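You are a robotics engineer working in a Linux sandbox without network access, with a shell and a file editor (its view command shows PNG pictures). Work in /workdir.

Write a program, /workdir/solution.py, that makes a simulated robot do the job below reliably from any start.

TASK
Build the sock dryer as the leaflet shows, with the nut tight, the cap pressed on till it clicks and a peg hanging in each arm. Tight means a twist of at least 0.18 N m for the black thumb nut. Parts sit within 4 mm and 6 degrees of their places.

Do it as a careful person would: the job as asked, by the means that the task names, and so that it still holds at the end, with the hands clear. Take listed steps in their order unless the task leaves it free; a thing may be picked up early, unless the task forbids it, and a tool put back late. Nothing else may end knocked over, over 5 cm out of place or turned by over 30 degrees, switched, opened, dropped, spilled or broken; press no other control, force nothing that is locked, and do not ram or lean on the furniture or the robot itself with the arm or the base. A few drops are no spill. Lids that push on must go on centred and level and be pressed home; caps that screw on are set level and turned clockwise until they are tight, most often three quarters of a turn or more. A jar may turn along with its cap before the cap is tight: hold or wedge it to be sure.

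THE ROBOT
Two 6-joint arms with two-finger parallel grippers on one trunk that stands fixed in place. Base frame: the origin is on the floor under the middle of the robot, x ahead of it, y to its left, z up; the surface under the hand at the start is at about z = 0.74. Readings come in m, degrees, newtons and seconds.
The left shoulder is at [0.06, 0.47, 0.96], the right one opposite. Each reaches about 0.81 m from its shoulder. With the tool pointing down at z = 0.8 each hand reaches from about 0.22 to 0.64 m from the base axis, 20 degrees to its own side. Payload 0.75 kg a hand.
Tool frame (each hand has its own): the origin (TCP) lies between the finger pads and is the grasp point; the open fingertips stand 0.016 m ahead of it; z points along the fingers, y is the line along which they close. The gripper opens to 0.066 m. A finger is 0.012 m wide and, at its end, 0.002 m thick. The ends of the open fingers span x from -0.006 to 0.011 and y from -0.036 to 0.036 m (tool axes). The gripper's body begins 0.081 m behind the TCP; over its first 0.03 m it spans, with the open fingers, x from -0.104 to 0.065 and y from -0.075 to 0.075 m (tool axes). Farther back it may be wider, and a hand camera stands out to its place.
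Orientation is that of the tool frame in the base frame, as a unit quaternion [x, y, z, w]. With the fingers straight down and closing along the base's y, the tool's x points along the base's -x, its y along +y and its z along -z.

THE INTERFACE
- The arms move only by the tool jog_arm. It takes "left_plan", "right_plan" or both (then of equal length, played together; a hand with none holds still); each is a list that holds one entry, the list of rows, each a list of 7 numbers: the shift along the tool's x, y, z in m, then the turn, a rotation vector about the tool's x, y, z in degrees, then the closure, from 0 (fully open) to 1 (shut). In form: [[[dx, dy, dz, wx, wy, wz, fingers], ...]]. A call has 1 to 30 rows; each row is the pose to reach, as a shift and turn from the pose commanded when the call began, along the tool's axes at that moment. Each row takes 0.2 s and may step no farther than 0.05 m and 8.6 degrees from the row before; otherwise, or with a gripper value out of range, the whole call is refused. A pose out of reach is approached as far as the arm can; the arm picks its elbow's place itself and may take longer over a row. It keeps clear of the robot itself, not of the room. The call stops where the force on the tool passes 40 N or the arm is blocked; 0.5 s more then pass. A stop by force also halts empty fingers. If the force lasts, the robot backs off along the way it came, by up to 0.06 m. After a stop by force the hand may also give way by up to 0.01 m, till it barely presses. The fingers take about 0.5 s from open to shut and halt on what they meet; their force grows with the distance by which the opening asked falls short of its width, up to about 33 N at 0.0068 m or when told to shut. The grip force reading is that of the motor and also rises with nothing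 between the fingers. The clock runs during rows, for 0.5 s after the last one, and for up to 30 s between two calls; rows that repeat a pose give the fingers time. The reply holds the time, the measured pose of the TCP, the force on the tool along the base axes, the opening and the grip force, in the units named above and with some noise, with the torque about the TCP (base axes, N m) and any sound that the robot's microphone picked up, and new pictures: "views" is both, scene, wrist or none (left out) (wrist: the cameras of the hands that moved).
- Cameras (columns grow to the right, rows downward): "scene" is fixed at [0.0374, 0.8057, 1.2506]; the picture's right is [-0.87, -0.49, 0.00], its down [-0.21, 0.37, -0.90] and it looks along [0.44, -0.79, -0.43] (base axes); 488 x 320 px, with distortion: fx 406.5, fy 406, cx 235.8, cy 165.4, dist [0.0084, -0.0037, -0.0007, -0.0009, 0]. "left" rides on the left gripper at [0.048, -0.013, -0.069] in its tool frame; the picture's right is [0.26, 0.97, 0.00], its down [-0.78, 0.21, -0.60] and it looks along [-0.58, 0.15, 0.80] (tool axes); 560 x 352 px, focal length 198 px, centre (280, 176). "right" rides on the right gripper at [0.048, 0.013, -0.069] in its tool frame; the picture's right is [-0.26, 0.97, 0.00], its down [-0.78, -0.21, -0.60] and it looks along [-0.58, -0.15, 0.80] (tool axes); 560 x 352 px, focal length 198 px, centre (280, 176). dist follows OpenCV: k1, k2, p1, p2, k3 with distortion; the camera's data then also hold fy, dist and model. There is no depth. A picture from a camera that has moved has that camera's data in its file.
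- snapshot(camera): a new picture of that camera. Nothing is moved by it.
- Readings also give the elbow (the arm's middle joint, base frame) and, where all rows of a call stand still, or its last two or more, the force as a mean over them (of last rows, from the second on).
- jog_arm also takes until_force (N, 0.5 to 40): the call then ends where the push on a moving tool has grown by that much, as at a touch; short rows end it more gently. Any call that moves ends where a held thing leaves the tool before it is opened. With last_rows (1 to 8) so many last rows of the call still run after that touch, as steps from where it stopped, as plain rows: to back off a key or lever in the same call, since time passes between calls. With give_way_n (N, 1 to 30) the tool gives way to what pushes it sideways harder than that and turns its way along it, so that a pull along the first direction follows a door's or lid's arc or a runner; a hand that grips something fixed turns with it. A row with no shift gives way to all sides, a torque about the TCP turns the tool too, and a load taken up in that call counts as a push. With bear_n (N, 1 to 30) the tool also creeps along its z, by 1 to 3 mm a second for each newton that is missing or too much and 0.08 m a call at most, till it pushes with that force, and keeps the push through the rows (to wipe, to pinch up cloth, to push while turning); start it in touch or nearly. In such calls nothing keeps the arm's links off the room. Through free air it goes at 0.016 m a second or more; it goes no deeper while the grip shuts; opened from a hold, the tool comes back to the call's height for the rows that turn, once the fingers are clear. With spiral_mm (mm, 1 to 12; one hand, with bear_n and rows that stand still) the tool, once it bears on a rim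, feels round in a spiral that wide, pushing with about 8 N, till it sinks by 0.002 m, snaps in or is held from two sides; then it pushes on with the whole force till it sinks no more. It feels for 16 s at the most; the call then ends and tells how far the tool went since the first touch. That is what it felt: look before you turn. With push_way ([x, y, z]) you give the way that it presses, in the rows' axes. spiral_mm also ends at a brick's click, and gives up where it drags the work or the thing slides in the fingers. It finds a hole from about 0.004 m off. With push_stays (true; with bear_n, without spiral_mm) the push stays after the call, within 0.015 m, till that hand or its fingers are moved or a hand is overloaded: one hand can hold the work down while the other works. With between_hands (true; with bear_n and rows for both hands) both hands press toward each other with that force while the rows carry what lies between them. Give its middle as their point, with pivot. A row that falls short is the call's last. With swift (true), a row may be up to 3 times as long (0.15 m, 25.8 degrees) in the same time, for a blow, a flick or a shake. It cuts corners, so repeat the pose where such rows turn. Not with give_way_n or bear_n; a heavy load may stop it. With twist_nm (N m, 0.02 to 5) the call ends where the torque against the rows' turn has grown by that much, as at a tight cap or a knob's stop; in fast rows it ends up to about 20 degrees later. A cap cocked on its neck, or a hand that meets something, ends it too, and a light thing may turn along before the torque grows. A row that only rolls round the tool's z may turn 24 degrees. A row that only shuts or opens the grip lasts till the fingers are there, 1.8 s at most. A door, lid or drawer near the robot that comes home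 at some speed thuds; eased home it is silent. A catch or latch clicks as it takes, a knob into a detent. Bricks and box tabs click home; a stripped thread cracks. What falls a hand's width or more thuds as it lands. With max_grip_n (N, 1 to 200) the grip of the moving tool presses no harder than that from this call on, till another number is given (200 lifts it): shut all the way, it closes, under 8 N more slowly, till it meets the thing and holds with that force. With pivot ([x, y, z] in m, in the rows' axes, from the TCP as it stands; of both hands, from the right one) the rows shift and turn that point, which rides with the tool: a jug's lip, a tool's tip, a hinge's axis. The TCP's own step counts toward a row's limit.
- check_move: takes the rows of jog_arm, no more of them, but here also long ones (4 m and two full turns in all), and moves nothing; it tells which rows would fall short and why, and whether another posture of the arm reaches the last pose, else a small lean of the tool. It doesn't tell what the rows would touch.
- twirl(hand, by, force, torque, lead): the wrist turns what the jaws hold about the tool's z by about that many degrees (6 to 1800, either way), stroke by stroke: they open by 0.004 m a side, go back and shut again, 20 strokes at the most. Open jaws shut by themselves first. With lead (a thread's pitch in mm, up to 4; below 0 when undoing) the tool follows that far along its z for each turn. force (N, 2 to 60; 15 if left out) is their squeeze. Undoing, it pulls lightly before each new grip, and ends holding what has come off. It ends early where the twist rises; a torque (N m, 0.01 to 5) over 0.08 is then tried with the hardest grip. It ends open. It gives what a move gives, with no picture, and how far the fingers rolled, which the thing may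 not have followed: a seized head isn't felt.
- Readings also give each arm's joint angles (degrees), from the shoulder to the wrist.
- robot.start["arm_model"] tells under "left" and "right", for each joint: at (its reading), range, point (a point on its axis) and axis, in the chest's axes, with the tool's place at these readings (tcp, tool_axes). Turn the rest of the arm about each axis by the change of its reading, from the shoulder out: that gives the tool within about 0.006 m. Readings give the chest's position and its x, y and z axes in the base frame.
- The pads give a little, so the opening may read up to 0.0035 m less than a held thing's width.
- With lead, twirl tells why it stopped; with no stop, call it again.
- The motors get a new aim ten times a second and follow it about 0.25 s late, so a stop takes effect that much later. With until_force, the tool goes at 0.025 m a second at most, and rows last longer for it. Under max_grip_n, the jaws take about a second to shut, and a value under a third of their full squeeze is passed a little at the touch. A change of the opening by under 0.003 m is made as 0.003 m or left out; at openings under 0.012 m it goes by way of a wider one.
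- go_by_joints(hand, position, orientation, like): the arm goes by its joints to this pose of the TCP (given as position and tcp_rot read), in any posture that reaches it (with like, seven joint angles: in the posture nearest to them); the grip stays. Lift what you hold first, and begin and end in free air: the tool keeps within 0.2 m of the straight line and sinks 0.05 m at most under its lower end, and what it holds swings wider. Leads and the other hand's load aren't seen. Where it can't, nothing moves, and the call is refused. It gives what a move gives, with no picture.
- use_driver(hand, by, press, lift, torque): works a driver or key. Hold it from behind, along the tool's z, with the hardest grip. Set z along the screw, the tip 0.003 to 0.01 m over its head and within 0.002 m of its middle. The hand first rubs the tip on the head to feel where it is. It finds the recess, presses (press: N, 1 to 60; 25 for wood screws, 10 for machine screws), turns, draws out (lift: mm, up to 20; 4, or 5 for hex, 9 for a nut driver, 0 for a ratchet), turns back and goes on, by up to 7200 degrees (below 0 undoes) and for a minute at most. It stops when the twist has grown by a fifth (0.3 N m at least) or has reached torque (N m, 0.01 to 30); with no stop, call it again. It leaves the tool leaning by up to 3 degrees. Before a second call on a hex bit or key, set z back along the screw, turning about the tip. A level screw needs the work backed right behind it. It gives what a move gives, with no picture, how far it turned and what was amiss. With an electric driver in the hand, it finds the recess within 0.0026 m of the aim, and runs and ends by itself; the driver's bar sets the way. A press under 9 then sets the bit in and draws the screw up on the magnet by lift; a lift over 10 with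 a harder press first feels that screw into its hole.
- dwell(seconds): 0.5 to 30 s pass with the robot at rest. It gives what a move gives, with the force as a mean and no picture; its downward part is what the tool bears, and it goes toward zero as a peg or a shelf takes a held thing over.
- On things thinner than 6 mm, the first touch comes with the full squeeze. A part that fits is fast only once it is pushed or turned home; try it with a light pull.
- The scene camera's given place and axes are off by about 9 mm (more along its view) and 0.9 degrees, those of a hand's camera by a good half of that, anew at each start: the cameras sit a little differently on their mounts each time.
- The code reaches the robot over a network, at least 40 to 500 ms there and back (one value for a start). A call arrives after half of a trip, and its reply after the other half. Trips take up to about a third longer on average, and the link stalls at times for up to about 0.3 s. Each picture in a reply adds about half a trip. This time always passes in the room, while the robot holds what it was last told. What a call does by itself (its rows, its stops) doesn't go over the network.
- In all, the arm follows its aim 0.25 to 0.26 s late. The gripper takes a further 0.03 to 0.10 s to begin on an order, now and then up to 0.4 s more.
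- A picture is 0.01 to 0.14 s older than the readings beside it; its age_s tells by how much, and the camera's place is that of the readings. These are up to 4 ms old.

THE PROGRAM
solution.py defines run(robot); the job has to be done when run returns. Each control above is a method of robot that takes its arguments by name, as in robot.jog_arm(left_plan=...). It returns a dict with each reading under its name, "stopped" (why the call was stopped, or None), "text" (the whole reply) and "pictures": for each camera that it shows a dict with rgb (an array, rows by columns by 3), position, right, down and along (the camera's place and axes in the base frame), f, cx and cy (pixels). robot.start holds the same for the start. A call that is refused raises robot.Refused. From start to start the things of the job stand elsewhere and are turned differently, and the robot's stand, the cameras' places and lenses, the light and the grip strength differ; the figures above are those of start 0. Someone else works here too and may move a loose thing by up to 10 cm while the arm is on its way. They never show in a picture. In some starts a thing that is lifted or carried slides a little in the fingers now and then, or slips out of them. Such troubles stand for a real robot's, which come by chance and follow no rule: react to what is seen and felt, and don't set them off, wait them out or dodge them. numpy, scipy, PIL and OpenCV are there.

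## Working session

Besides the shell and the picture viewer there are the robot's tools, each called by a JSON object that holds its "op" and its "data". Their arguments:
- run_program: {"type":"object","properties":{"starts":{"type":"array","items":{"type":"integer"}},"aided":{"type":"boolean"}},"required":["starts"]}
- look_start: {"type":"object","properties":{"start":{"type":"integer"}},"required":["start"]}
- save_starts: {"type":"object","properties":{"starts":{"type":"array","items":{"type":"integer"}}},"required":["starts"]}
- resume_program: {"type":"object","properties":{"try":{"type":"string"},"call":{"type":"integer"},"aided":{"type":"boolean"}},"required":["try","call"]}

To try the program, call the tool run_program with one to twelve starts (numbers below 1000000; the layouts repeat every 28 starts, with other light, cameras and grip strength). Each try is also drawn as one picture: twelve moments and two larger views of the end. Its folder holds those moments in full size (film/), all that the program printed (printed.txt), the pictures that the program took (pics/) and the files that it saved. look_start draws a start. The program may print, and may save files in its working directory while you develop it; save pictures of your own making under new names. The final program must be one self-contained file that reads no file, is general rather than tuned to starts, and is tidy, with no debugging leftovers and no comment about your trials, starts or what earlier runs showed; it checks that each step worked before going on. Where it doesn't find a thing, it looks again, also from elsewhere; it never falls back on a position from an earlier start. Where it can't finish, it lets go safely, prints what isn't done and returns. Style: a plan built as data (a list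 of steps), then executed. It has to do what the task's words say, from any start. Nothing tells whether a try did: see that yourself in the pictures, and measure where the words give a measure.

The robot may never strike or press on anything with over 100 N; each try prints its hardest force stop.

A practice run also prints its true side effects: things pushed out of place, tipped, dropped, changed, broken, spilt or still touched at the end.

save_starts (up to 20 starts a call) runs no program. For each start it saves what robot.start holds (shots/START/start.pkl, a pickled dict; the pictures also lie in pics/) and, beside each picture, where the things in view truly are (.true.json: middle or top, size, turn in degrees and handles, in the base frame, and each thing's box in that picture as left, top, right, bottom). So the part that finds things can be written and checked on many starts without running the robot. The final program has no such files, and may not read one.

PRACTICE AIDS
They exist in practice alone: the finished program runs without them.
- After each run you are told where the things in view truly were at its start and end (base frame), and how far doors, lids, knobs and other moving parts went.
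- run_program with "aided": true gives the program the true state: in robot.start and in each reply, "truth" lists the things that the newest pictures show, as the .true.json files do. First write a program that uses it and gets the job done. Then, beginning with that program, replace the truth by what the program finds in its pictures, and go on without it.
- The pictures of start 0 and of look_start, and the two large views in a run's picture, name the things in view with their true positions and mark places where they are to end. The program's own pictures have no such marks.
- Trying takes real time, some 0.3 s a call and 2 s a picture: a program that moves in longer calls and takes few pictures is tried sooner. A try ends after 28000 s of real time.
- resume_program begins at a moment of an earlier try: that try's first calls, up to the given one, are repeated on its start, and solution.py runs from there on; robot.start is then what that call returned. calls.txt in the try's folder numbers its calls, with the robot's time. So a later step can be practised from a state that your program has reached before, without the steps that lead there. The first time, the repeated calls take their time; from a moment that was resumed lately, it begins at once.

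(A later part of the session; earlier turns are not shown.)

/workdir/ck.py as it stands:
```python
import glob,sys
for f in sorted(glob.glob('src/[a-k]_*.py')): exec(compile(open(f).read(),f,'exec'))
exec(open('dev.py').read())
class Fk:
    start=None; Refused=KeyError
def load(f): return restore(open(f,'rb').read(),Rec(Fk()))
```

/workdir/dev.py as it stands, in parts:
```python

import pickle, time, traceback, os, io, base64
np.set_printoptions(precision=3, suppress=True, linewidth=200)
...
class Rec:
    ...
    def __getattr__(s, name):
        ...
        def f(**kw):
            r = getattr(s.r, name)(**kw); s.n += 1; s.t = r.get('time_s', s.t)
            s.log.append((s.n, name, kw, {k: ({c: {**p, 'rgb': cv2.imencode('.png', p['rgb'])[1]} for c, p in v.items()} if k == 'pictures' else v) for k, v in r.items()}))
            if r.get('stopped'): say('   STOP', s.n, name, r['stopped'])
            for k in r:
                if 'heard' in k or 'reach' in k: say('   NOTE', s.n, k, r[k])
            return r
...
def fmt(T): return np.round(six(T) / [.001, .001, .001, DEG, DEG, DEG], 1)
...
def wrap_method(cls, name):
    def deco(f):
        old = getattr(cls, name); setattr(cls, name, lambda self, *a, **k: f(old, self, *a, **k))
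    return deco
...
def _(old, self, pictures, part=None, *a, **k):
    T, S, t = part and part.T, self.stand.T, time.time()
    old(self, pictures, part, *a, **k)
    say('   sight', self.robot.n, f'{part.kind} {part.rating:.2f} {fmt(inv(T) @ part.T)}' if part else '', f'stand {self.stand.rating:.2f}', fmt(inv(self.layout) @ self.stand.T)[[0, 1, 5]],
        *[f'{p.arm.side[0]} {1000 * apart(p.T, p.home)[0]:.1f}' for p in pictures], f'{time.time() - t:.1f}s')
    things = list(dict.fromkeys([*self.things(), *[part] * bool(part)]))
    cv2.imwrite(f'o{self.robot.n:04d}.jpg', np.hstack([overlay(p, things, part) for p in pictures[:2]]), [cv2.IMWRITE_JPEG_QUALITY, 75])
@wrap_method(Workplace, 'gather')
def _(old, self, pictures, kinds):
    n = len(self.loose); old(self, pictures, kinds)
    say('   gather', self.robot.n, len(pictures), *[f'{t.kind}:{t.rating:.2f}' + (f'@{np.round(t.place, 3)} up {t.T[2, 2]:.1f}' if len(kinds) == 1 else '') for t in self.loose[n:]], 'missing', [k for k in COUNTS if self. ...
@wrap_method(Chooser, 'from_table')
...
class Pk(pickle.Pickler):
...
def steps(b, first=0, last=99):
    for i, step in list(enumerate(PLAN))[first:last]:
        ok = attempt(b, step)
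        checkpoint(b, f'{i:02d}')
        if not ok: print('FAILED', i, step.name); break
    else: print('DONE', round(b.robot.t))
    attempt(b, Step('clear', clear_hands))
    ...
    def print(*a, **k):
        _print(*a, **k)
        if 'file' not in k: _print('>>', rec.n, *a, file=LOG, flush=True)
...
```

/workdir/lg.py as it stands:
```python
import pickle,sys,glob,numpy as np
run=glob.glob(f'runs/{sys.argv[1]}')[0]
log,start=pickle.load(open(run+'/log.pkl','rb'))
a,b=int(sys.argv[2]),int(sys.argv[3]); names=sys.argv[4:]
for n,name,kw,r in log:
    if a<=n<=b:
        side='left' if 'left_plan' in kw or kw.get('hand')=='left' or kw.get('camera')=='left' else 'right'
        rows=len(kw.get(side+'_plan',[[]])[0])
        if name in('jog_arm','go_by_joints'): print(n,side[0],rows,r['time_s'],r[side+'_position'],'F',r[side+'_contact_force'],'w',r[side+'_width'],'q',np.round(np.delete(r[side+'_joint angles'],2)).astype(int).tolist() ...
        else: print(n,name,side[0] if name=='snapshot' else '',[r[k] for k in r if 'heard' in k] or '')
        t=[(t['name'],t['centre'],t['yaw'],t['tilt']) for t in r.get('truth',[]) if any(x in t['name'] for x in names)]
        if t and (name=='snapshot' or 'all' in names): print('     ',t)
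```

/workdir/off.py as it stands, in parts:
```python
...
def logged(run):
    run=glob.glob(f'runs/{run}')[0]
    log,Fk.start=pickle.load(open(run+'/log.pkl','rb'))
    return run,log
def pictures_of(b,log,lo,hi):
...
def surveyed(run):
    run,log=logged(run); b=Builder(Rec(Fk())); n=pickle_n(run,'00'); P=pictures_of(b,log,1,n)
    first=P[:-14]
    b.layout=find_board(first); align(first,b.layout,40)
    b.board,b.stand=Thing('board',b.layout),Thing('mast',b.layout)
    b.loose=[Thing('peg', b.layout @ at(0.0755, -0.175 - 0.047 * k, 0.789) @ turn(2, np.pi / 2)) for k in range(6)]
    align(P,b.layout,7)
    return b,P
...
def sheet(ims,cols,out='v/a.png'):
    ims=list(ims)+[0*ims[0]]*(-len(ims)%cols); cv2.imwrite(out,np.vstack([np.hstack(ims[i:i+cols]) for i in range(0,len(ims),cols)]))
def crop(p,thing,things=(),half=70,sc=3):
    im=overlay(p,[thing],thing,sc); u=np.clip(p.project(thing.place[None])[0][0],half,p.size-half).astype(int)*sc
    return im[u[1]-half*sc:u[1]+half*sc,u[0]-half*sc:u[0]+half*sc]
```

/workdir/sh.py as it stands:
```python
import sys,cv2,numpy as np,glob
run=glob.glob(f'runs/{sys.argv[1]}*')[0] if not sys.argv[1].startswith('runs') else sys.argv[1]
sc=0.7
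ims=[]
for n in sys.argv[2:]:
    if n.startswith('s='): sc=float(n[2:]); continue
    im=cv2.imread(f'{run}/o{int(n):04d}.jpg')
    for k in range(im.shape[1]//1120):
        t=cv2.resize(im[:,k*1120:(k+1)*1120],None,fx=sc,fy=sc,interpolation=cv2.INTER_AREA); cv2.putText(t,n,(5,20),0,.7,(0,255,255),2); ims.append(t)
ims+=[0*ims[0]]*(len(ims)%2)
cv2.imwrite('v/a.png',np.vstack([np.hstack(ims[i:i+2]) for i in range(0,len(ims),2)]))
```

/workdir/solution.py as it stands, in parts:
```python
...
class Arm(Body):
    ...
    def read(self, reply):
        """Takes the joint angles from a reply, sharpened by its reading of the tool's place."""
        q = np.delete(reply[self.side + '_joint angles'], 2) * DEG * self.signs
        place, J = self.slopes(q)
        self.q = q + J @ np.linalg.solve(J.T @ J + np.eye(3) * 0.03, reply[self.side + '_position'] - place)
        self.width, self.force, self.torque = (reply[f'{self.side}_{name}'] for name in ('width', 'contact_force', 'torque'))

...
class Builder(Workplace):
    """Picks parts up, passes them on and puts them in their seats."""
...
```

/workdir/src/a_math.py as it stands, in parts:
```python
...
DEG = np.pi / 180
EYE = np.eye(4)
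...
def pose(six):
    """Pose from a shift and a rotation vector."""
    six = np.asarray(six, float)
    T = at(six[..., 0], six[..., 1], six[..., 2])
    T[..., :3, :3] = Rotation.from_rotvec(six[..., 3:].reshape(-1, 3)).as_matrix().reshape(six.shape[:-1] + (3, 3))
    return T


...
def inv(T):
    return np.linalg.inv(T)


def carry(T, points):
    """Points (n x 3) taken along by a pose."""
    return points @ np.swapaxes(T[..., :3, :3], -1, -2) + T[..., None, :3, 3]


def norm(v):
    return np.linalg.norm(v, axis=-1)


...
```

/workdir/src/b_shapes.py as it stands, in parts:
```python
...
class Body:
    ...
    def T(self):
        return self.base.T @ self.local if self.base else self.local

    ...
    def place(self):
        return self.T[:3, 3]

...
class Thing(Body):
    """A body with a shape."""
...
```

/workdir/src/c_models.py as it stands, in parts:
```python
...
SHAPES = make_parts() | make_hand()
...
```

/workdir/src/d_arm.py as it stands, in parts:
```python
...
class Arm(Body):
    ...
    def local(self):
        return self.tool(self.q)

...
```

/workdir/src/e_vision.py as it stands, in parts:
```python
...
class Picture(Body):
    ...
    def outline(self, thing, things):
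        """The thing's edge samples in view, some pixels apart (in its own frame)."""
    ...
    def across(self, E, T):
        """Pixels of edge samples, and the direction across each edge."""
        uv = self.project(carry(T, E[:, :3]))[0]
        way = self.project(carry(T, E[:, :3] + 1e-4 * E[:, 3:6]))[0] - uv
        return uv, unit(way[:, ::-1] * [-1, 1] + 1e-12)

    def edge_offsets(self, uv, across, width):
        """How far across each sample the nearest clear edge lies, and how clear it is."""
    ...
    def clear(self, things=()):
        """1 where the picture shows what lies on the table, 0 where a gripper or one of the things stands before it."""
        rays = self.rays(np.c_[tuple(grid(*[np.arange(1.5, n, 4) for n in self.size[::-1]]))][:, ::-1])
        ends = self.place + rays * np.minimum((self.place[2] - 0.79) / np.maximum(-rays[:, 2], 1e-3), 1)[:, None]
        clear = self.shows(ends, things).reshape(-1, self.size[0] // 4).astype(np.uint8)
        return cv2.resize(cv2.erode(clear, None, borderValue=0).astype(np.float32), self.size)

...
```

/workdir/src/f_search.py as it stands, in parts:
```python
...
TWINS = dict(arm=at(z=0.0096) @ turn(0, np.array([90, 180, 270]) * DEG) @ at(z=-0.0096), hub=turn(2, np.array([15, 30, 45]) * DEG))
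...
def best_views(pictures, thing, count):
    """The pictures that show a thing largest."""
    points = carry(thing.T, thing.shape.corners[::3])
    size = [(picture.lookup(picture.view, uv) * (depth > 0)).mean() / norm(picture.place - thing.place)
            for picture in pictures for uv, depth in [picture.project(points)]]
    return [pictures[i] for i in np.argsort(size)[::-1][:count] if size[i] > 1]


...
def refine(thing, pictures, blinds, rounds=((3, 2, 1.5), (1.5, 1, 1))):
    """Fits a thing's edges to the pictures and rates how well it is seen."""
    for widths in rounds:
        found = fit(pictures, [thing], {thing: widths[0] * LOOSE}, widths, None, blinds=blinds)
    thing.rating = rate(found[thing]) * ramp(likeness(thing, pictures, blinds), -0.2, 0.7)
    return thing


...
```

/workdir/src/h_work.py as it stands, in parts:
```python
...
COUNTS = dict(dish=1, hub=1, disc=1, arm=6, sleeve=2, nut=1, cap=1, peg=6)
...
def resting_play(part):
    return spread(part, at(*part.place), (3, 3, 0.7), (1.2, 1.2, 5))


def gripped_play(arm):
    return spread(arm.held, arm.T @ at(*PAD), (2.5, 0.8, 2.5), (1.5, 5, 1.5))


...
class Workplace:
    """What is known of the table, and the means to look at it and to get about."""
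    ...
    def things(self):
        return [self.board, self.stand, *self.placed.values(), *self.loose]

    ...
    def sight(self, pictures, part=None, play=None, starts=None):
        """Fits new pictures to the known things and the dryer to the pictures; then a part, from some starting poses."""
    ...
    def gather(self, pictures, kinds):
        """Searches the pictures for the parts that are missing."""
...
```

```bash
cd /workdir; export OMP_NUM_THREADS=1 OPENBLAS_NUM_THREADS=1; cat > t29.py <<'E'
from off import *
b,P=surveyed('026_start4'); b.gather(P,COUNTS)
for p in P: p.view=p.clear(b.things())
G=b.layout@pose(np.array([2.7,442.6,758.3,-90.6,13.6,-32.5])*[.001,.001,.001,DEG,DEG,DEG])
v=best_views(P,Thing('arm',G),5); t=Thing('arm',G)
for i in range(4):
    refine(t,v,b.things()); print(t.rating, fmt(inv(b.layout)@t.T))
ims=[crop(p,t) for p in v]
print([p.n for p in v])
b2,P2=surveyed('026_start17'); b2.gather(P2,COUNTS)
for p in P2: p.view=p.clear(b2.things())
t=min((t for t in b2.loose if t.kind=='arm'),key=lambda t:norm(t.place[:2]-[.589,.325])); o=[x for x in b2.things() if x is not t]
v=best_views(P2,t,5); print(t.rating,t.place,[round(refine(Thing('arm',t.T@w),v,o).rating,2) for w in TWINS['arm']])
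ims+=[crop(p,t) for p in v]
sheet(ims,4)
E
python3 t29.py
```

```text
   gather 0 24 dish:0.95 hub:0.97 disc:0.96 arm:0.91 arm:0.88 arm:0.87 arm:0.84 arm:0.83 sleeve:0.82 sleeve:0.81 nut:0.94 cap:0.90 missing ['arm']
0.5922480620155038 [  3.9 441.8 755.  -87.8  14.7 -31.8]
0.6380368098159509 [  4.2 441.7 754.8 -87.3  15.  -31.6]
0.620583717357911 [  4.2 441.7 754.8 -87.4  15.1 -31.7]
0.620583717357911 [  4.2 441.7 754.8 -87.4  15.1 -31.6]
[48, 63, 45, 54, 18]
   gather 0 24 dish:0.85 hub:0.97 disc:0.77 arm:0.89 arm:0.89 arm:0.83 arm:0.83 arm:0.81 arm:0.76 sleeve:0.81 nut:0.86 cap:0.77 missing ['sleeve']
0.8112676056338028 [0.589 0.325 0.767] [np.float64(0.34), np.float64(0.82), np.float64(0.39)]
```

View /workdir/v/a.png

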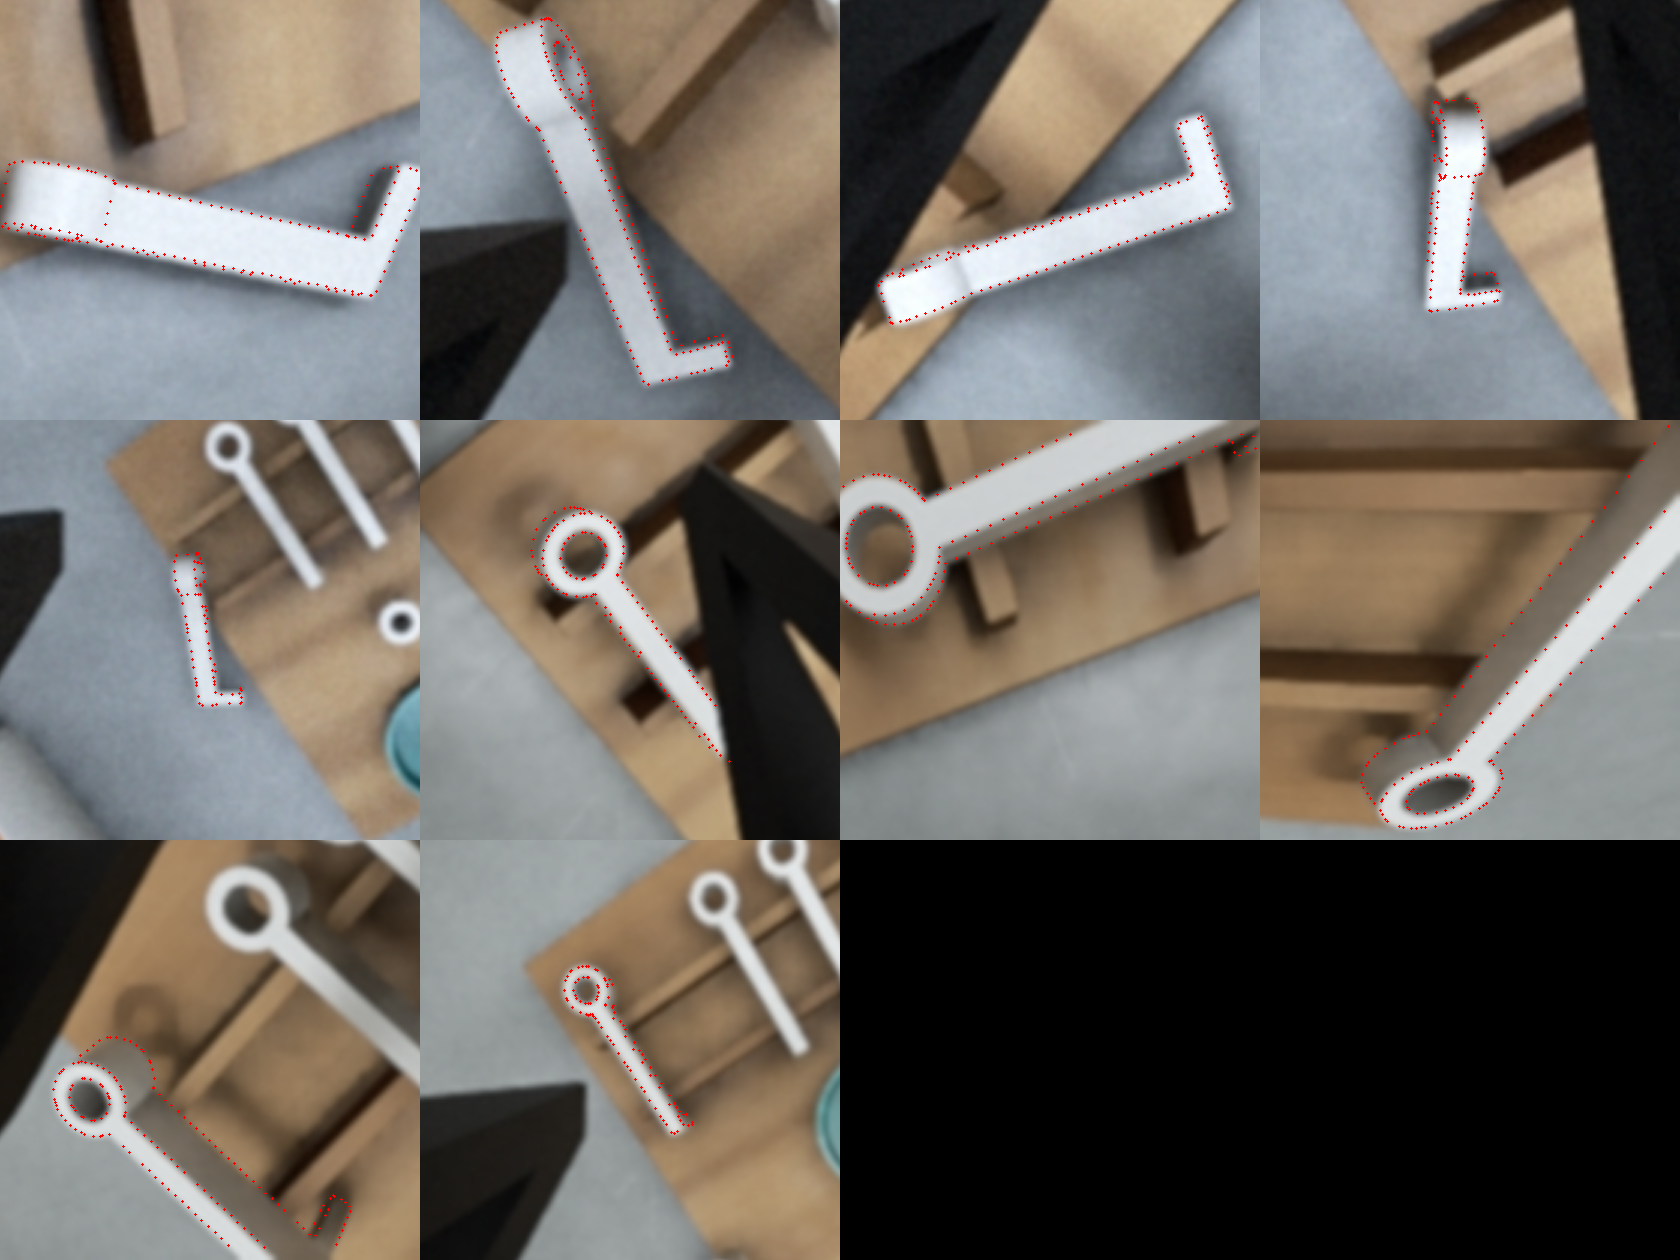

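```bash
cd /workdir; export OMP_NUM_THREADS=1 OPENBLAS_NUM_THREADS=1; python3 - <<'E'
s=open('dev.py').read()
s=s.replace("""    T, S, t = part and part.T, self.stand.T, time.time()
""","""    T, S, t = part and part.T, self.stand.T, time.time()
    with open(f's{self.robot.n:04d}.pkl', 'wb') as f: Pk(f).dump(((self, part, a, [p.n for p in pictures]), self.robot.n))
""")
s=s.replace("@wrap_method(Workplace, 'gather')","""@wrap_method(Picture, '__init__')
def _(old, self, arm, data): old(self, arm, data); self.n = arm.robot.n
@wrap_method(Workplace, 'gather')""")
s=s.replace("""    n = len(self.loose); old(self, pictures, kinds)
""","""    with open(f'g{self.robot.n:04d}.pkl', 'wb') as f: Pk(f).dump(((self, list(kinds), [(p.n, p.T) for p in pictures]), self.robot.n))
    n = len(self.loose); old(self, pictures, kinds)
""")
open('dev.py','w').write(s)
E
cat > replay.py <<'E'
# replays a run's own code on its logged replies, with the present dev.py, writing the dumps into the run folder
import sys,glob,pickle,os,cv2
run=os.path.abspath(glob.glob(f'runs/{sys.argv[1]}')[0]); stop=int(sys.argv[2])
src=open(run+'/solution.py').read(); src=src[:src.index('import pickle, time, traceback')]
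log,start=pickle.load(open(run+'/log.pkl','rb')); dev=open('dev.py').read(); os.chdir(run)
exec(src+dev)
class Rp:
    Refused=KeyError; i=0
    def __getattr__(s,name):
        def f(**kw):
            n,nm,k,r=log[s.i]; s.i+=1
            if nm!=name or n>stop: print('end',n,nm,name); os._exit(0)
            return {**r,'pictures':{c:{**p,'rgb':cv2.imdecode(p['rgb'],1)} for c,p in r.get('pictures',{}).items()}}
        return f
Rp.start=start
LOG=open('/dev/null','w'); steps(Builder(Rec(Rp())))
E
(python3 replay.py 026_start17 705 > o1.txt 2>&1 & python3 replay.py 026_start0 1447 > o2.txt 2>&1; wait); tail -3 o1.txt o2.txt
```

```text
tail: option used in invalid context -- 3
```

```bash
cd /workdir; tail -n 3 o1.txt; tail -n 3 o2.txt; ls runs/026_start17/[sg]0*.pkl | wc -l; ls runs/026_start0/[sg][01]*.pkl | tail -n 3
```

```text
64
runs/026_start0/s1368.pkl
runs/026_start0/s1412.pkl
runs/026_start0/s1447.pkl
```

```bash
cd /workdir; export OMP_NUM_THREADS=1 OPENBLAS_NUM_THREADS=1; cat >> off.py <<'E'
_logs={}
def dump(run,name):
    if run not in _logs: _logs.clear(); _logs[run]=logged(run)
    d,log=_logs[run]; u=pickle.Unpickler(open(f'{d}/{name}.pkl','rb')); rec=Rec(Fk())
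    u.persistent_load=lambda i: rec if i[0]=='robot' else SHAPES[i[1]] if i[0]=='shape' else globals()[i[1]]
    x,rec.n=u.load(); b=x[0]
    keep=[(a.q,a.width) for a in b.arms]; P=[]
    for n in x[-1]:
        p=pictures_of(b,log,*[n if name[0]=='s' else n[0]]*2)[0]; P.append(p)
        if name[0]=='g': p.fingers; p.local=n[1]
    for a,k in zip(b.arms,keep): a.q,a.width=k
    return (b,P,*x[1:-1])
E
cat > t30.py <<'E'
from off import *
def tenon_hits(part,P,things):
    h=np.zeros(3)
    for p in P:
        E=p.outline(part,things); E=E[E[:,2]<0.001]
        if len(E):
            o,c=p.edge_offsets(*p.across(E,part.T),1); h+=((abs(o)<1.2)&(c>.2)).sum(),len(E),0
    return h[:2].astype(int)
for run,ns in (('026_start17',(617,629,640,647,654,671,561,574,583,603,606)),('026_start0',(449,465,479,604,531,542))):
  for n in ns:
    try: b,P,part,a=dump(run,f's{n:04d}')
    except FileNotFoundError: continue
    if not part or part.kind!='arm': continue
    L=part.local; out=[]
    for tw in (EYE,TWINS['arm'][1]):
        b,P,part,a=dump(run,f's{n:04d}'); part.local=part.local@tw
        play=gripped_play(part.base) if isinstance(part.base,Arm) else resting_play(part)
        Workplace.sight.__wrapped__ if 0 else None
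        LOG=open('/dev/null','w'); import os; os.chdir('/tmp'); b.sight(P,part,play); os.chdir('/workdir')
        out+=[round(part.rating,2),tenon_hits(part,P,b.things()+[part])]
    print(run,n,len(P),*out)
E
python3 t30.py; grep "sight" runs/026_start0/trace.txt | awk '$2>585 && $2<625' | cut -c1-150
```

```text
   sight 617 arm 0.81 [-0.4  0.4 -0.4  1.2 -0.3 -0.3] stand 0.00 [-3.1 -2.4  1.5] l 0.7 0.0s
   sight 617 arm 0.92 [-0.7 -0.3  0.4 -0.8 -0.2  0.1] stand 0.00 [-3.1 -2.4  1.5] l 0.6 0.0s
026_start17 617 1 0.81 [10 22] 0.92 [14 14]
   sight 629 arm 0.70 [-1.5  1.1 -0.4 -0.5  1.8 -0.9] stand 0.81 [-2.6 -1.3  2.7] l 1.4 r 0.3 0.3s
   sight 629 arm 0.83 [-2.1 -1.1  0.6  0.1 -1.5  0.9] stand 0.81 [-2.6 -1.3  2.5] l 2.2 r 0.4 0.3s
026_start17 629 2 0.7 [ 4 17] 0.83 [19 19]
   sight 640 arm 0.62 [-5.9  0.7 -0.3  1.1  0.5 -0.6] stand 0.80 [-2.9 -1.6  1.9] r 2.5 l 0.8 0.3s
   sight 640 arm 0.85 [ 0.7 -0.8  0.5  0.1  0.4  0.3] stand 0.80 [-2.9 -1.5  2. ] r 1.9 l 0.9 0.3s
026_start17 640 2 0.62 [10 18] 0.85 [12 12]
   sight 647 arm 0.72 [-2.3 -0.1  0.5  0.6  1.4  3.5] stand 0.66 [-2.9 -1.   1.8] r 0.5 l 1.0 0.3s
   sight 647 arm 0.83 [ 2.9  1.5 -0.9  0.3 -0.3 -0.6] stand 0.63 [-3.4 -1.2  2. ] r 1.1 l 0.9 0.3s
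026_start17 647 2 0.72 [13 21] 0.83 [30 30]
   sight 654 arm 0.70 [-0.   0.8 -0.5 -0.3 -0.4 -0.4] stand 0.72 [-3.5 -1.1  2. ] r 1.0 l 0.5 0.3s
   sight 654 arm 0.81 [-0.  -0.9  0.6 -0.8  0.3  0.4] stand 0.74 [-3.6 -1.   1.8] r 1.1 l 0.4 0.2s
026_start17 654 2 0.7 [ 7 23] 0.81 [25 33]
   sight 671 arm 0.86 [-0.1 -1.   0.4 -0.4 -0.3 -0.2] stand 0.73 [-4.  -0.8  2.1] r 0.8 l 0.4 0.2s
   sight 671 arm 0.87 [ 0.   1.  -0.5 -1.3  0.3  0.3] stand 0.71 [-4.  -0.7  1.9] r 1.1 l 0.4 0.2s
026_start17 671 2 0.86 [0 0] 0.87 [25 31]
   sight 561 arm 0.88 [-0.8 -0.   0.6 -0.  -0.3 -0.2] stand 0.64 [-3.9 -2.   1.9] l 1.1 0.1s
   sight 561 arm 0.79 [-0.7  0.3 -0.7  1.8 -0.2 -0. ] stand 0.64 [-3.9 -2.   1.8] l 1.2 0.1s
026_start17 561 1 0.88 [15 15] 0.79 [ 9 20]
   sight 583 arm 0.81 [ 0.9  0.7 -0.2  0.1 -0.5  0.2] stand 0.84 [-3.9 -0.8  1.8] r 0.7 l 1.8 0.3s
   sight 583 arm 0.76 [ 1.1 -0.8  0.8  2.1  1.  -0.2] stand 0.85 [-3.8 -1.   1.8] r 1.6 l 2.0 0.3s
026_start17 583 2 0.81 [12 12] 0.76 [10 18]
   sight 606 arm 0.88 [0.1 1.3 0.3 1.2 0.  0.1] stand 0.74 [-2.8 -2.3  0.8] r 1.0 l 0.5 0.2s
   sight 606 arm 0.83 [-0.  -0.8 -0.2  0.7 -0.1  0. ] stand 0.76 [-2.9 -2.2  0.6] r 0.9 l 0.5 0.2s
026_start17 606 2 0.88 [0 0] 0.83 [1 2]
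   sight 587 arm 0.90 [ 0.2 -0.1 -0.6 -0.1 -0.6 -0.1] stand 0.00 [-0.3 -1.3  0.8] l 0.7 0.1s
   sight 599 arm 0.37 [-2.1 -1.3 -4.3  2.5  4.9 -0.9] stand 0.82 [-1.5 -1.1  0.6] l 0.6 r 0.8 0.3s
   sight 618  stand 0.00 [-1.5 -1.1  0.6] l 0.6 0.0s
   sight 618  stand 0.00 [-1.5 -1.1  0.6] l 1.1 0.0s
   sight 618  stand 0.79 [-1.2 -0.5  0.4] l 1.1 0.1s
   sight 618  stand 0.75 [-0.3 -1.   0.3] l 0.8 0.1s
   sight 622 arm 0.78 [-2.5 -1.2 -2.7 -6.2  1.6  0.1] stand 0.72 [-2.5  0.5  0.2] l 1.6 0.2s
```

```bash
cd /workdir; export OMP_NUM_THREADS=1 OPENBLAS_NUM_THREADS=1; cat > t31.py <<'E'
from off import *
# drift of held parts in the hand, from the truth
for run in sys.argv[1:]:
    d,log=logged(run); prev={}
    for n,name,kw,r in log:
        if 'left_position' not in r: continue
        for s in ('left','right'):
            T=EYE.copy(); T[:3,:3]=Rotation.from_quat(r[s+'_tcp_rot']).as_matrix(); T[:3,3]=r[s+'_position']
            c=[t for t in r.get('truth',[]) if norm(np.array(t['centre'])-T[:3,3])<.07] if r[s+'_grip_force']>15 and r[s+'_width']>.003 else []
            if not c: prev.pop(s,None); continue
            t=min(c,key=lambda t:norm(np.array(t['centre'])-T[:3,3])); p=carry(inv(T),np.array([t['centre']]))[0]
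            if s in prev and prev[s][0]==t['name'] and norm(p-prev[s][1])>.0045: print(run,n,s,t['name'],np.round(1000*(p-prev[s][1]),1),t['tilt'],prev[s][2],r[s+'_width'])
            prev[s]=t['name'],p,t['tilt']
E
python3 t31.py 026_start0 026_start4 026_start17 | head -50; python3 sh.py 026_start0 599
```

```text
026_start0 93 left peg dish [-5.9  7.9 -9.8] 0 0 0.0233
026_start0 196 left peg dish [-2.8  5.8  0.6] 0 0 0.0229
026_start0 264 left mast sleeve [  1.3 -15.9  -2.9] 71 1 0.0244
026_start0 265 left mast sleeve [ 3.6 12.4 -7.3] 1 71 0.0244
026_start0 332 left mast sleeve [ 3.1 -8.   4.1] 1 2 0.0248
026_start0 398 right dryer hub [ 1.6 -5.5 -2.4] 1 0 0.057
026_start0 457 left dryer arm [-17.7   3.1   5.6] 57 10 0.0081
026_start0 458 left dryer arm [ 4.3 10.7  3.1] 55 57 0.0081
026_start0 463 left dryer arm [-2.6 -8.4  3.4] 69 54 0.0081
026_start0 483 right dryer arm [-6.3  0.3  6.2] 21 68 0.0129
026_start0 528 left dryer arm [26.  16.  11.4] 102 0 0.0078
026_start0 549 right dryer arm [-10.3   1.   -4.1] 1 100 0.0129
026_start0 593 left dryer arm [ 5.7  1.4 13.8] 13 0 0.0078
026_start0 602 left dryer arm [ 2.2  5.1 -0.5] 14 10 0.0078
026_start0 629 left dryer arm [ 3.7 10.9  0.5] 2 11 0.0078
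026_start0 682 left dryer arm [ 20.5 -15.9 -18.9] 1 89 0.0129
026_start0 695 left dryer hub [ 0.5 -5.8 -0.3] 1 1 0.0129
026_start0 698 left dryer hub [ 1.3 16.2  1.6] 2 1 0.0129
026_start0 700 left dryer arm [-7.1 26.1 20.8] 35 0 0.0129
026_start0 758 left dryer arm [  4.4 -41.8   9.4] 131 2 0.0078
026_start0 759 left dryer arm [17.1 11.8 -3.2] 93 131 0.0078
026_start0 776 right dryer arm [-4.  11.5 -4.1] 94 92 0.0129
026_start0 777 right dryer arm [ -8.2 -12.5   0.7] 5 94 0.0129
026_start0 817 left dryer arm [ -7.1 -14.9 -12. ] 8 10 0.0078
026_start0 834 right dryer arm [-1.5  6.2 -3.6] 0 7 0.0078
026_start0 879 right hanging peg [18.4  0.8 55.2] 0 0 0.0496
026_start4 93 left peg dish [ 2.1  5.5 -0.6] 1 0 0.0242
026_start4 163 left mast sleeve [ 2.9 -5.   2. ] 2 0 0.0247
026_start4 236 left mast sleeve [ 1.1 -5.5  2.1] 1 0 0.0245
026_start4 303 right dryer hub [ -0.3 -13.7  -5.6] 5 0 0.0569
026_start4 362 left dryer arm [ 5.   0.9 -1.5] 88 1 0.0077
026_start4 381 right dryer arm [  4.5 -11.5   0.8] 64 88 0.0127
026_start4 382 right dryer arm [-10.3  14.1   2. ] 2 64 0.0127
026_start4 448 right dryer arm [-0.4 -4.7  3.6] 1 71 0.0127
026_start4 560 right dryer arm [ -2.6   6.7 -11.1] 0 83 0.0127
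026_start4 630 right dryer arm [-7.9  6.5 -0.1] 5 96 0.0127
026_start17 94 left peg dish [-1.8 -5.5 -2.6] 1 0 0.0245
026_start17 165 right mast sleeve [-2.   4.6 -0.8] 0 0 0.0236
026_start17 220 left mast sleeve [  1.9 -14.   -1.1] 2 0 0.0248
026_start17 299 right dryer hub [-4.6  3.7 -6.9] 0 0 0.057
026_start17 354 left dryer arm [  4.1  -4.4 -14. ] 41 6 0.025
026_start17 372 right dryer arm [ 0.2 -7.4 -1.5] 1 40 0.008
026_start17 416 left dryer arm [-20.6  -5.4  -6.5] 96 0 0.0079
026_start17 435 right dryer arm [13.3 -7.4 -8.5] 0 95 0.013
026_start17 504 left dryer arm [17.  -1.   1.3] 82 1 0.0079
026_start17 523 right dryer arm [-16.9  -9.1   3.5] 3 83 0.013
026_start17 568 left dryer arm [-8.2 -6.8 -8.1] 62 1 0.0079
026_start17 585 right dryer arm [-21.1  -5.9   9. ] 1 61 0.0129
026_start17 625 left dryer arm [-3.1 -9.1 -5.7] 60 2 0.008
026_start17 642 right dryer arm [  9.8 -16.7   2.1] 135 59 0.013
```

View /workdir/v/a.png

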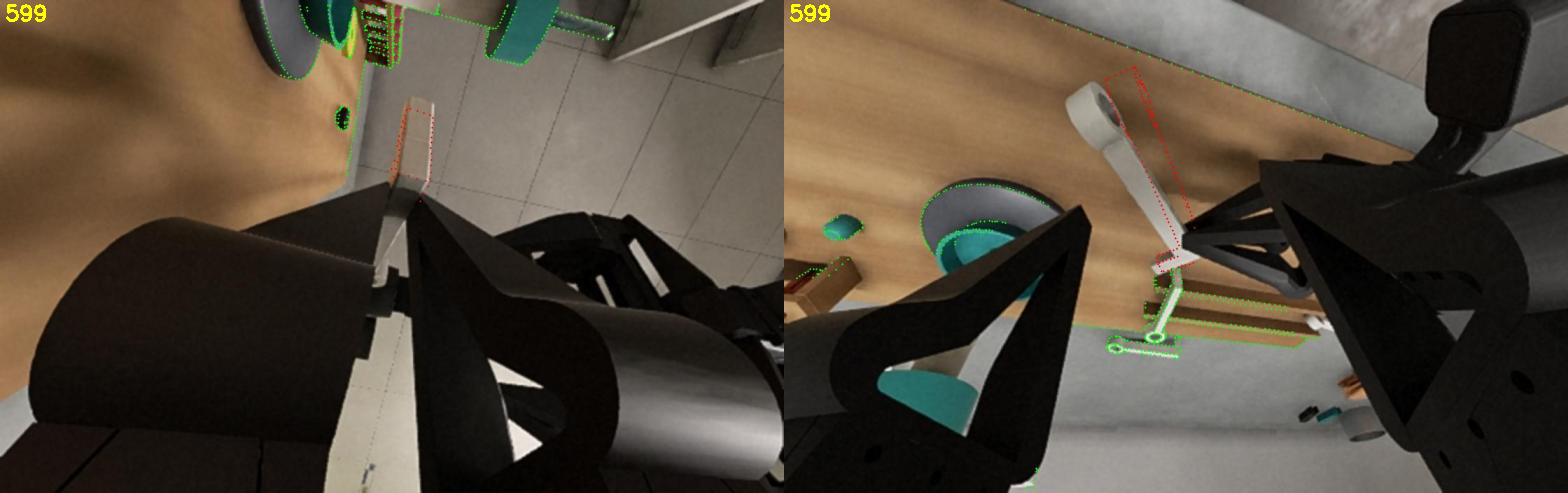

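```bash
cd /workdir; export OMP_NUM_THREADS=1 OPENBLAS_NUM_THREADS=1; grep "sight\|lower" runs/026_start0/trace.txt | awk '$2>85 && $2<253' | cut -c1-150;  python3 lg.py 026_start0 106 142 | cut -c1-110;  python3 lg.py 026_start0 182 196 | cut -c1-110; python3 sh.py 026_start0 $(grep "sight" runs/026_start0/trace.txt | awk '$2>99 && $2<200 {print $2}' | head -3)
```

```text
   sight 86 dish 0.92 [ 0.  -0.2  0.1 -0.4 -0.3 -1.6] stand 0.54 [-0.1  0.7 -0.1] l 0.5 0.1s
   sight 97 dish 0.84 [ 0.5 -0.   0.1  0.1  0.2  0.3] stand 0.82 [ 0.2 -0.  -0.3] l 0.8 r 0.9 0.1s
   sight 104 dish 0.76 [0.4 0.2 0.  0.1 0.  0.3] stand 0.86 [ 0.1  0.2 -0.3] l 0.4 r 0.3 0.3s
   lower 141 False [ -0.5   0.1 205.1] [ -0.7   0.4 160.3]
   sight 145 dish 0.76 [ 0.5 -3.1  0.1 -0.1 -0.1  0.8] stand 0.83 [-0.3  0.6 -0.2] l 0.1 r 0.3 0.3s
   sight 152 dish 0.77 [ 0.1 -0.   0.2  0.   0.  -0.2] stand 0.84 [-0.4  1.  -0.1] l 0.2 r 0.3 0.3s
   lower 195 False [  0.6   0.  205.3] [ 0.6 -0.7 12.3]
   sight 200 dish 0.88 [-0.4  0.6 -0.5  0.4  0.  -0.3] stand 0.86 [-0.2  1.4  0.1] l 1.0 r 1.0 0.4s
   sight 204 dish 0.88 [ 0.1 -0.1  0.  -0.1  0.1  0.2] stand 0.84 [ 0.   1.4 -0.1] l 0.0 r 0.2 0.1s
   lower 243 True [ -0.5   0.2 205.7] [ 1.3 -1.   1. ]
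   sight 246 dish 0.90 [ 1.  -1.1 -0.2 -0.8 -0.5  0.2] stand 0.86 [0.5 1.  0.4] l 3.1 r 0.3 0.2s
   sight 252 dish 0.89 [-0.2  0.3 -0.2 -0.4 -0.4 -1.3] stand 0.88 [0.4 0.6 0.3] l 0.4 r 0.2 0.3s
106 l 2 199.8 [0.4855, -0.0673, 1.004] F [0.6, -0.7, -1.5] w 0.0233 q [61, 43, 51, -47, 47, 63]  
107 l 2 200.8 [0.4857, -0.067, 1.0045] F [1.1, -1.3, -1.2] w 0.0233 q [60, 43, 51, -47, 47, 63]  
108 l 3 202.0 [0.4872, -0.0659, 0.9975] F [0.5, -2.6, -0.1] w 0.0233 q [60, 43, 53, -49, 46, 65]  
109 l 3 203.2 [0.488, -0.065, 0.9946] F [-0.5, -0.7, 0.7] w 0.0233 q [60, 43, 54, -50, 45, 66]  
110 l 3 204.4 [0.4879, -0.0652, 0.9941] F [-1.6, 2.4, -0.4] w 0.0233 q [60, 43, 54, -50, 45, 66]  
111 l 21 209.3 [0.4858, -0.0654, 0.9928] F [-1.6, 4.7, -0.6] w 0.0233 q [61, 43, 54, -50, 45, 66]  
112 l 2 210.3 [0.4867, -0.0654, 0.9923] F [0.2, -0.7, 0.8] w 0.0233 q [61, 43, 54, -50, 45, 67]  
113 l 21 215.1 [0.4863, -0.0647, 0.9903] F [-3.1, 4.7, 0.2] w 0.0233 q [60, 43, 54, -50, 45, 67]  
114 l 2 216.1 [0.4863, -0.0653, 0.9894] F [0.8, -0.3, 0.6] w 0.0233 q [60, 43, 54, -50, 44, 67]  
115 l 20 220.7 [0.4868, -0.0636, 0.9862] F [-1.4, 3.7, -1.4] w 0.0233 q [60, 43, 55, -51, 44, 67]  
116 l 2 221.8 [0.4876, -0.063, 0.9849] F [1.2, -1.4, -0.1] w 0.0233 q [60, 43, 56, -52, 44, 69]  
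117 l 2 222.8 [0.4868, -0.063, 0.981] F [-1.6, 2.6, -0.4] w 0.0233 q [60, 43, 56, -51, 44, 68]  
118 l 3 224.0 [0.487, -0.0631, 0.9778] F [0.0, -1.0, 0.0] w 0.0233 q [60, 43, 56, -52, 43, 69]  
119 l 2 225.0 [0.4871, -0.063, 0.9765] F [1.0, -0.7, 0.3] w 0.0233 q [60, 43, 57, -52, 43, 70]  
120 l 2 226.0 [0.4869, -0.0628, 0.9741] F [-2.4, 3.8, -0.4] w 0.0233 q [60, 44, 57, -52, 43, 70]  
121 l 3 227.2 [0.4881, -0.0631, 0.9747] F [-0.2, -0.4, 0.5] w 0.0233 q [60, 44, 57, -53, 43, 71]  
122 l 21 232.0 [0.4869, -0.062, 0.9734] F [-2.2, 3.6, -0.1] w 0.0233 q [60, 44, 57, -53, 43, 70]  
123 l 2 233.0 [0.4878, -0.0621, 0.9733] F [-0.1, -1.6, 0.6] w 0.0233 q [60, 44, 57, -53, 42, 71]  
124 l 21 237.8 [0.486, -0.0619, 0.9701] F [-0.7, 1.5, 0.7] w 0.0233 q [60, 43, 58, -53, 42, 71]  
125 l 2 238.9 [0.4872, -0.0617, 0.9704] F [-1.7, 2.8, 0.2] w 0.0233 q [60, 44, 58, -54, 42, 71]  
126 l 21 243.7 [0.4848, -0.0623, 0.9693] F [-0.3, 1.9, -0.5] w 0.0233 q [60, 43, 58, -54, 42, 72]  
127 l 2 244.7 [0.4851, -0.0623, 0.9688] F [-1.2, 2.9, -0.5] w 0.0233 q [60, 44, 58, -54, 42, 72]  
128 l 20 249.3 [0.4853, -0.0623, 0.9665] F [-0.7, 2.1, -0.1] w 0.0233 q [60, 44, 58, -54, 42, 72]  
129 l 2 250.3 [0.4855, -0.0622, 0.9657] F [-0.5, 2.3, -0.2] w 0.0233 q [60, 44, 58, -55, 42, 73]  
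130 l 21 255.1 [0.4844, -0.0626, 0.9647] F [-0.9, 2.0, -1.2] w 0.0233 q [61, 44, 59, -55, 42, 73]  
131 l 2 256.1 [0.4846, -0.0624, 0.9628] F [-1.5, 3.3, 0.0] w 0.0233 q [61, 44, 58, -54, 42, 73]  
132 l 2 257.1 [0.4857, -0.0621, 0.96] F [-0.9, 0.6, -0.2] w 0.0233 q [60, 44, 58, -54, 42, 73]  
133 l 3 258.3 [0.4859, -0.0623, 0.9585] F [-0.1, -0.5, -0.1] w 0.0233 q [60, 44, 59, -55, 42, 73]  
134 l 3 259.5 [0.4859, -0.0627, 0.9577] F [1.2, -1.3, 1.4] w 0.0233 q [60, 44, 59, -55, 41, 74]  
135 l 21 264.4 [0.4849, -0.0626, 0.9583] F [-2.1, 2.9, -0.2] w 0.0233 q [61, 44, 59, -56, 41, 74]  
136 l 30 271.0 [0.4864, -0.0616, 0.9591] F [4.3, -6.9, -0.2] w 0.0233 q [61, 44, 58, -56, 42, 74]  
137 l 13 274.2 [0.4841, -0.0625, 0.9591] F [-1.0, 3.3, -0.8] w 0.0229 q [61, 44, 60, -55, 41, 74]  
138 l 30 280.9 [0.4885, -0.0618, 0.9591] F [-1.5, 2.6, -0.2] w 0.0229 q [59, 43, 62, -54, 37, 71]  
139 l 30 287.5 [0.4846, -0.0613, 0.9599] F [1.9, -0.6, 0.6] w 0.0229 q [60, 42, 63, -56, 36, 73]  
140 l 8 289.7 [0.4836, -0.0618, 0.9595] F [1.4, -0.3, -1.1] w 0.0229 q [61, 44, 60, -56, 41, 74]  
141 l 2 290.7 [0.4839, -0.062, 0.9599] F [2.5, -2.9, -2.4] w 0.0229 q [61, 44, 60, -55, 41, 73]  
142 l 7 292.7 [0.4836, -0.0634, 1.0064] F [0.8, 0.0, -1.7] w 0.0229 q [61, 42, 54, -49, 45, 65]  
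182 l 5 338.3 [0.4876, -0.0624, 0.8707] F [0.1, -0.4, 0.7] w 0.0229 q [60, 52, 63, -67, 36, 89]  
183 l 5 339.9 [0.4876, -0.0623, 0.859] F [0.5, -0.7, 0.6] w 0.0229 q [60, 53, 63, -69, 36, 91]  
184 l 5 341.5 [0.4879, -0.0618, 0.8475] F [0.3, -0.2, 1.4] w 0.0229 q [60, 54, 63, -70, 36, 93]  
185 l 5 343.1 [0.488, -0.0615, 0.8351] F [-1.5, 2.0, 1.1] w 0.0229 q [60, 55, 63, -72, 35, 95]  
186 l 5 344.7 [0.4882, -0.0614, 0.822] F [-1.4, 2.0, 1.0] w 0.0229 q [60, 57, 62, -74, 35, 97]  
187 l 5 346.3 [0.4884, -0.0611, 0.8113] F [-0.5, 1.4, 1.3] w 0.0229 q [60, 58, 62, -76, 35, 99]  
188 l 3 347.7 [0.4886, -0.0612, 0.8112] F [-0.5, 0.8, 0.8] w 0.0229 q [60, 58, 62, -76, 35, 99]  
189 l 21 352.6 [0.4885, -0.061, 0.8112] F [-0.5, 0.9, 0.5] w 0.0229 q [60, 58, 62, -76, 34, 100]  
190 l 30 359.4 [0.4881, -0.061, 0.8107] F [5.7, -8.8, -2.6] w 0.0229 q [61, 58, 62, -75, 36, 99]  
191 l 13 362.6 [0.4881, -0.0605, 0.8112] F [3.6, -3.3, -0.2] w 0.0229 q [60, 58, 63, -77, 34, 100]  
192 l 30 369.2 [0.4897, -0.0601, 0.8088] F [-1.9, 2.1, 0.5] w 0.0229 q [60, 57, 64, -78, 32, 100]  
193 l 30 375.8 [0.4881, -0.0597, 0.8116] F [4.9, -3.0, 0.7] w 0.0229 q [60, 56, 66, -80, 31, 102]  
194 l 8 378.0 [0.4876, -0.0601, 0.8114] F [3.1, -3.2, -0.7] w 0.0229 q [60, 58, 63, -77, 34, 100]  
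195 l 2 379.0 [0.4885, -0.0608, 0.8128] F [0.6, -2.9, -1.8] w 0.0229 q [60, 58, 63, -77, 34, 100]  
196 l 26 384.9 [0.4862, -0.0666, 1.0048] F [0.2, 0.1, -1.3] w 0.0229 q [60, 42, 53, -48, 44, 64]  
```

```bash
cd /workdir; export OMP_NUM_THREADS=1 OPENBLAS_NUM_THREADS=1; python3 lg.py 026_start0 457 462 | cut -c1-110;  python3 lg.py 026_start0 964 970 | cut -c1-110; python3 lg.py 026_start0 1333 1342 | cut -c1-110; python3 - <<'E'
from off import *
d,log=logged('026_start0')
for n in (459,967):
    r=log[n-1][3]; print(n,[(k,r[k]) for k in r if 'position' in k or 'elbow' in k or 'joint a' in k or 'reach' in k])
E
grep -rh "would meet" runs/*/trace.txt runs/*/printed.txt runs/*/calls.txt | cut -c1-200 | sort | uniq | head
```

```text
457 l 30 802.5 [0.3898, 0.0194, 0.877] F [-0.1, 0.0, 1.5] w 0.0081 q [48, 27, 110, -54, -21, -48]  
458 l 12 805.5 [0.2818, 0.0039, 0.8353] F [0.1, 0.5, 0.2] w 0.0081 q [51, 32, 113, -73, -39, -87]  
459 r 30 812.5 [0.2626, -0.0502, 0.8882] F [-0.2, -6.1, 9.8] w 0.0659 q [88, 34, 103, -77, 75, -4]  
460 r 0 813.9 [0.2626, -0.0501, 0.8887] F [-1.5, -2.6, 2.8] w 0.0659 q [88, 34, 103, -77, 75, -4]  
461 r 30 820.5 [0.3101, -0.3508, 1.07] F [2.4, 0.6, 0.6] w 0.0659 q [25, -15, 104, 1, 92, 26]  
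462 r 1 821.3 [0.3093, -0.3506, 1.0705] F [1.4, 0.5, 0.9] w 0.0659 q [25, -15, 104, 1, 92, 26]  
964 r 2 1649.4 [0.4774, -0.0898, 1.0197] F [1.4, -0.3, -0.1] w 0.0655 q [42, 30, 56, 1, 75, 4]  
965 r 11 1659.0 [0.3109, -0.3493, 1.0713] F [2.3, 0.8, 0.5] w 0.0655 q [25, -14, 103, 1, 92, 26]  
966 l 30 1666.4 [0.294, -0.1158, 0.9455] F [-0.4, -0.6, 1.2] w 0.0659 q [65, 46, 44, 12, 68, -20]  
967 l 25 1670.8 [0.3001, -0.0872, 0.8235] F [-0.2, -1.8, 2.6] w 0.0659 q [78, 55, 56, -42, 64, -71]  
968 l 0 1678.2 [0.2999, -0.087, 0.823] F [-0.6, 0.7, 3.4] w 0.0659 q [78, 55, 56, -42, 64, -71]  
969 l 6 1680.2 [0.3938, -0.0706, 0.8167] F [1.8, -3.9, -2.4] w 0.0659 q [68, 53, 61, -47, 49, -97]  
970 dwell  
1333 dwell  
1334 r 3 2250.7 [0.4861, -0.084, 0.9633] F [2.4, 2.2, 0.5] w 0.0289 q [45, 34, 60, -8, 69, 26]  
1335 r 1 2251.5 [0.486, -0.084, 0.9633] F [1.2, 1.2, -0.1] w 0.044 q [45, 34, 60, -8, 69, 26]  
1336 l 9 2253.9 [0.3953, -0.0695, 0.8165] F [1.9, -4.1, -1.5] w 0.0 q [68, 54, 61, -47, 49, -97]  
1337 l 1 2255.1 [0.3954, -0.0695, 0.8173] F [1.8, -3.5, -1.7] w 0.0659 q [68, 53, 61, -47, 49, -97]  
1338 r 8 2257.3 [0.4735, -0.0897, 1.0092] F [-0.5, 0.6, -0.5] w 0.044 q [45, 31, 57, -8, 76, 26]  
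1339 r 1 2258.3 [0.4726, -0.0896, 1.0111] F [-0.3, 0.5, -1.4] w 0.0659 q [45, 31, 56, -8, 76, 26]  
1340 l 30 2282.3 [0.3474, 0.2868, 1.0276] F [1.0, -1.1, 0.1] w 0.0659 q [35, -4, 100, -4, 83, 2]  
1341 l 8 2284.6 [0.3071, 0.3471, 1.0707] F [1.9, -0.5, -0.2] w 0.0659 q [23, -16, 105, 4, 91, 24]  
1342 r 30 2291.6 [0.4857, -0.2535, 0.807] F [0.6, -0.3, 1.1] w 0.0659 q [14, 30, 119, -75, -33, 39]  
459 [('left_position', [0.2808, 0.0049, 0.8339]), ('left_joint angles', [51.0, 31.6, 0.0, 113.0, -73.4, -39.2, -87.3]), ('left_elbow', [0.1911, 0.308, 1.1839]), ('right_position', [0.2626, -0.0502, 0.8882]), ('right_joint angles', [88.0, 34.1, 0.0, 102.8, -77.1, 74.8, -3.9]), ('right_elbow', [0.0681, -0.2532, 1.175]), ('right hand out of reach, approached as far as the arm can', "row 30 (row 30: the arm would meet the robot's body; short by 0.011 m and 5.0 degrees)"), ('chest position', [-0.0001, -0.0, 0.9599])]
967 [('left_position', [0.3001, -0.0872, 0.8235]), ('left_joint angles', [78.2, 54.7, 0.0, 56.1, -42.4, 63.9, -71.1]), ('left_elbow', [0.1169, 0.1971, 1.0849]), ('left hand out of reach, approached as far as the arm can', "row 19 (row 19: the arm would meet the robot's body; short by 0.002 m and 4.0 degrees)"), ('right_position', [0.3099, -0.3503, 1.0711]), ('right_joint angles', [24.7, -14.6, 0.0, 103.6, 1.3, 92.5, 26.2]), ('right_elbow', [0.044, -0.477, 1.2651]), ('chest position', [-0.0001, -0.0, 0.9599])]
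   NOTE 459 right hand out of reach, approached as far as the arm can row 30 (row 30: the arm would meet the robot's body; short by 0.011 m and 5.0 degrees)
   NOTE 967 left hand out of reach, approached as far as the arm can row 19 (row 19: the arm would meet the robot's body; short by 0.002 m and 4.0 degrees)
```

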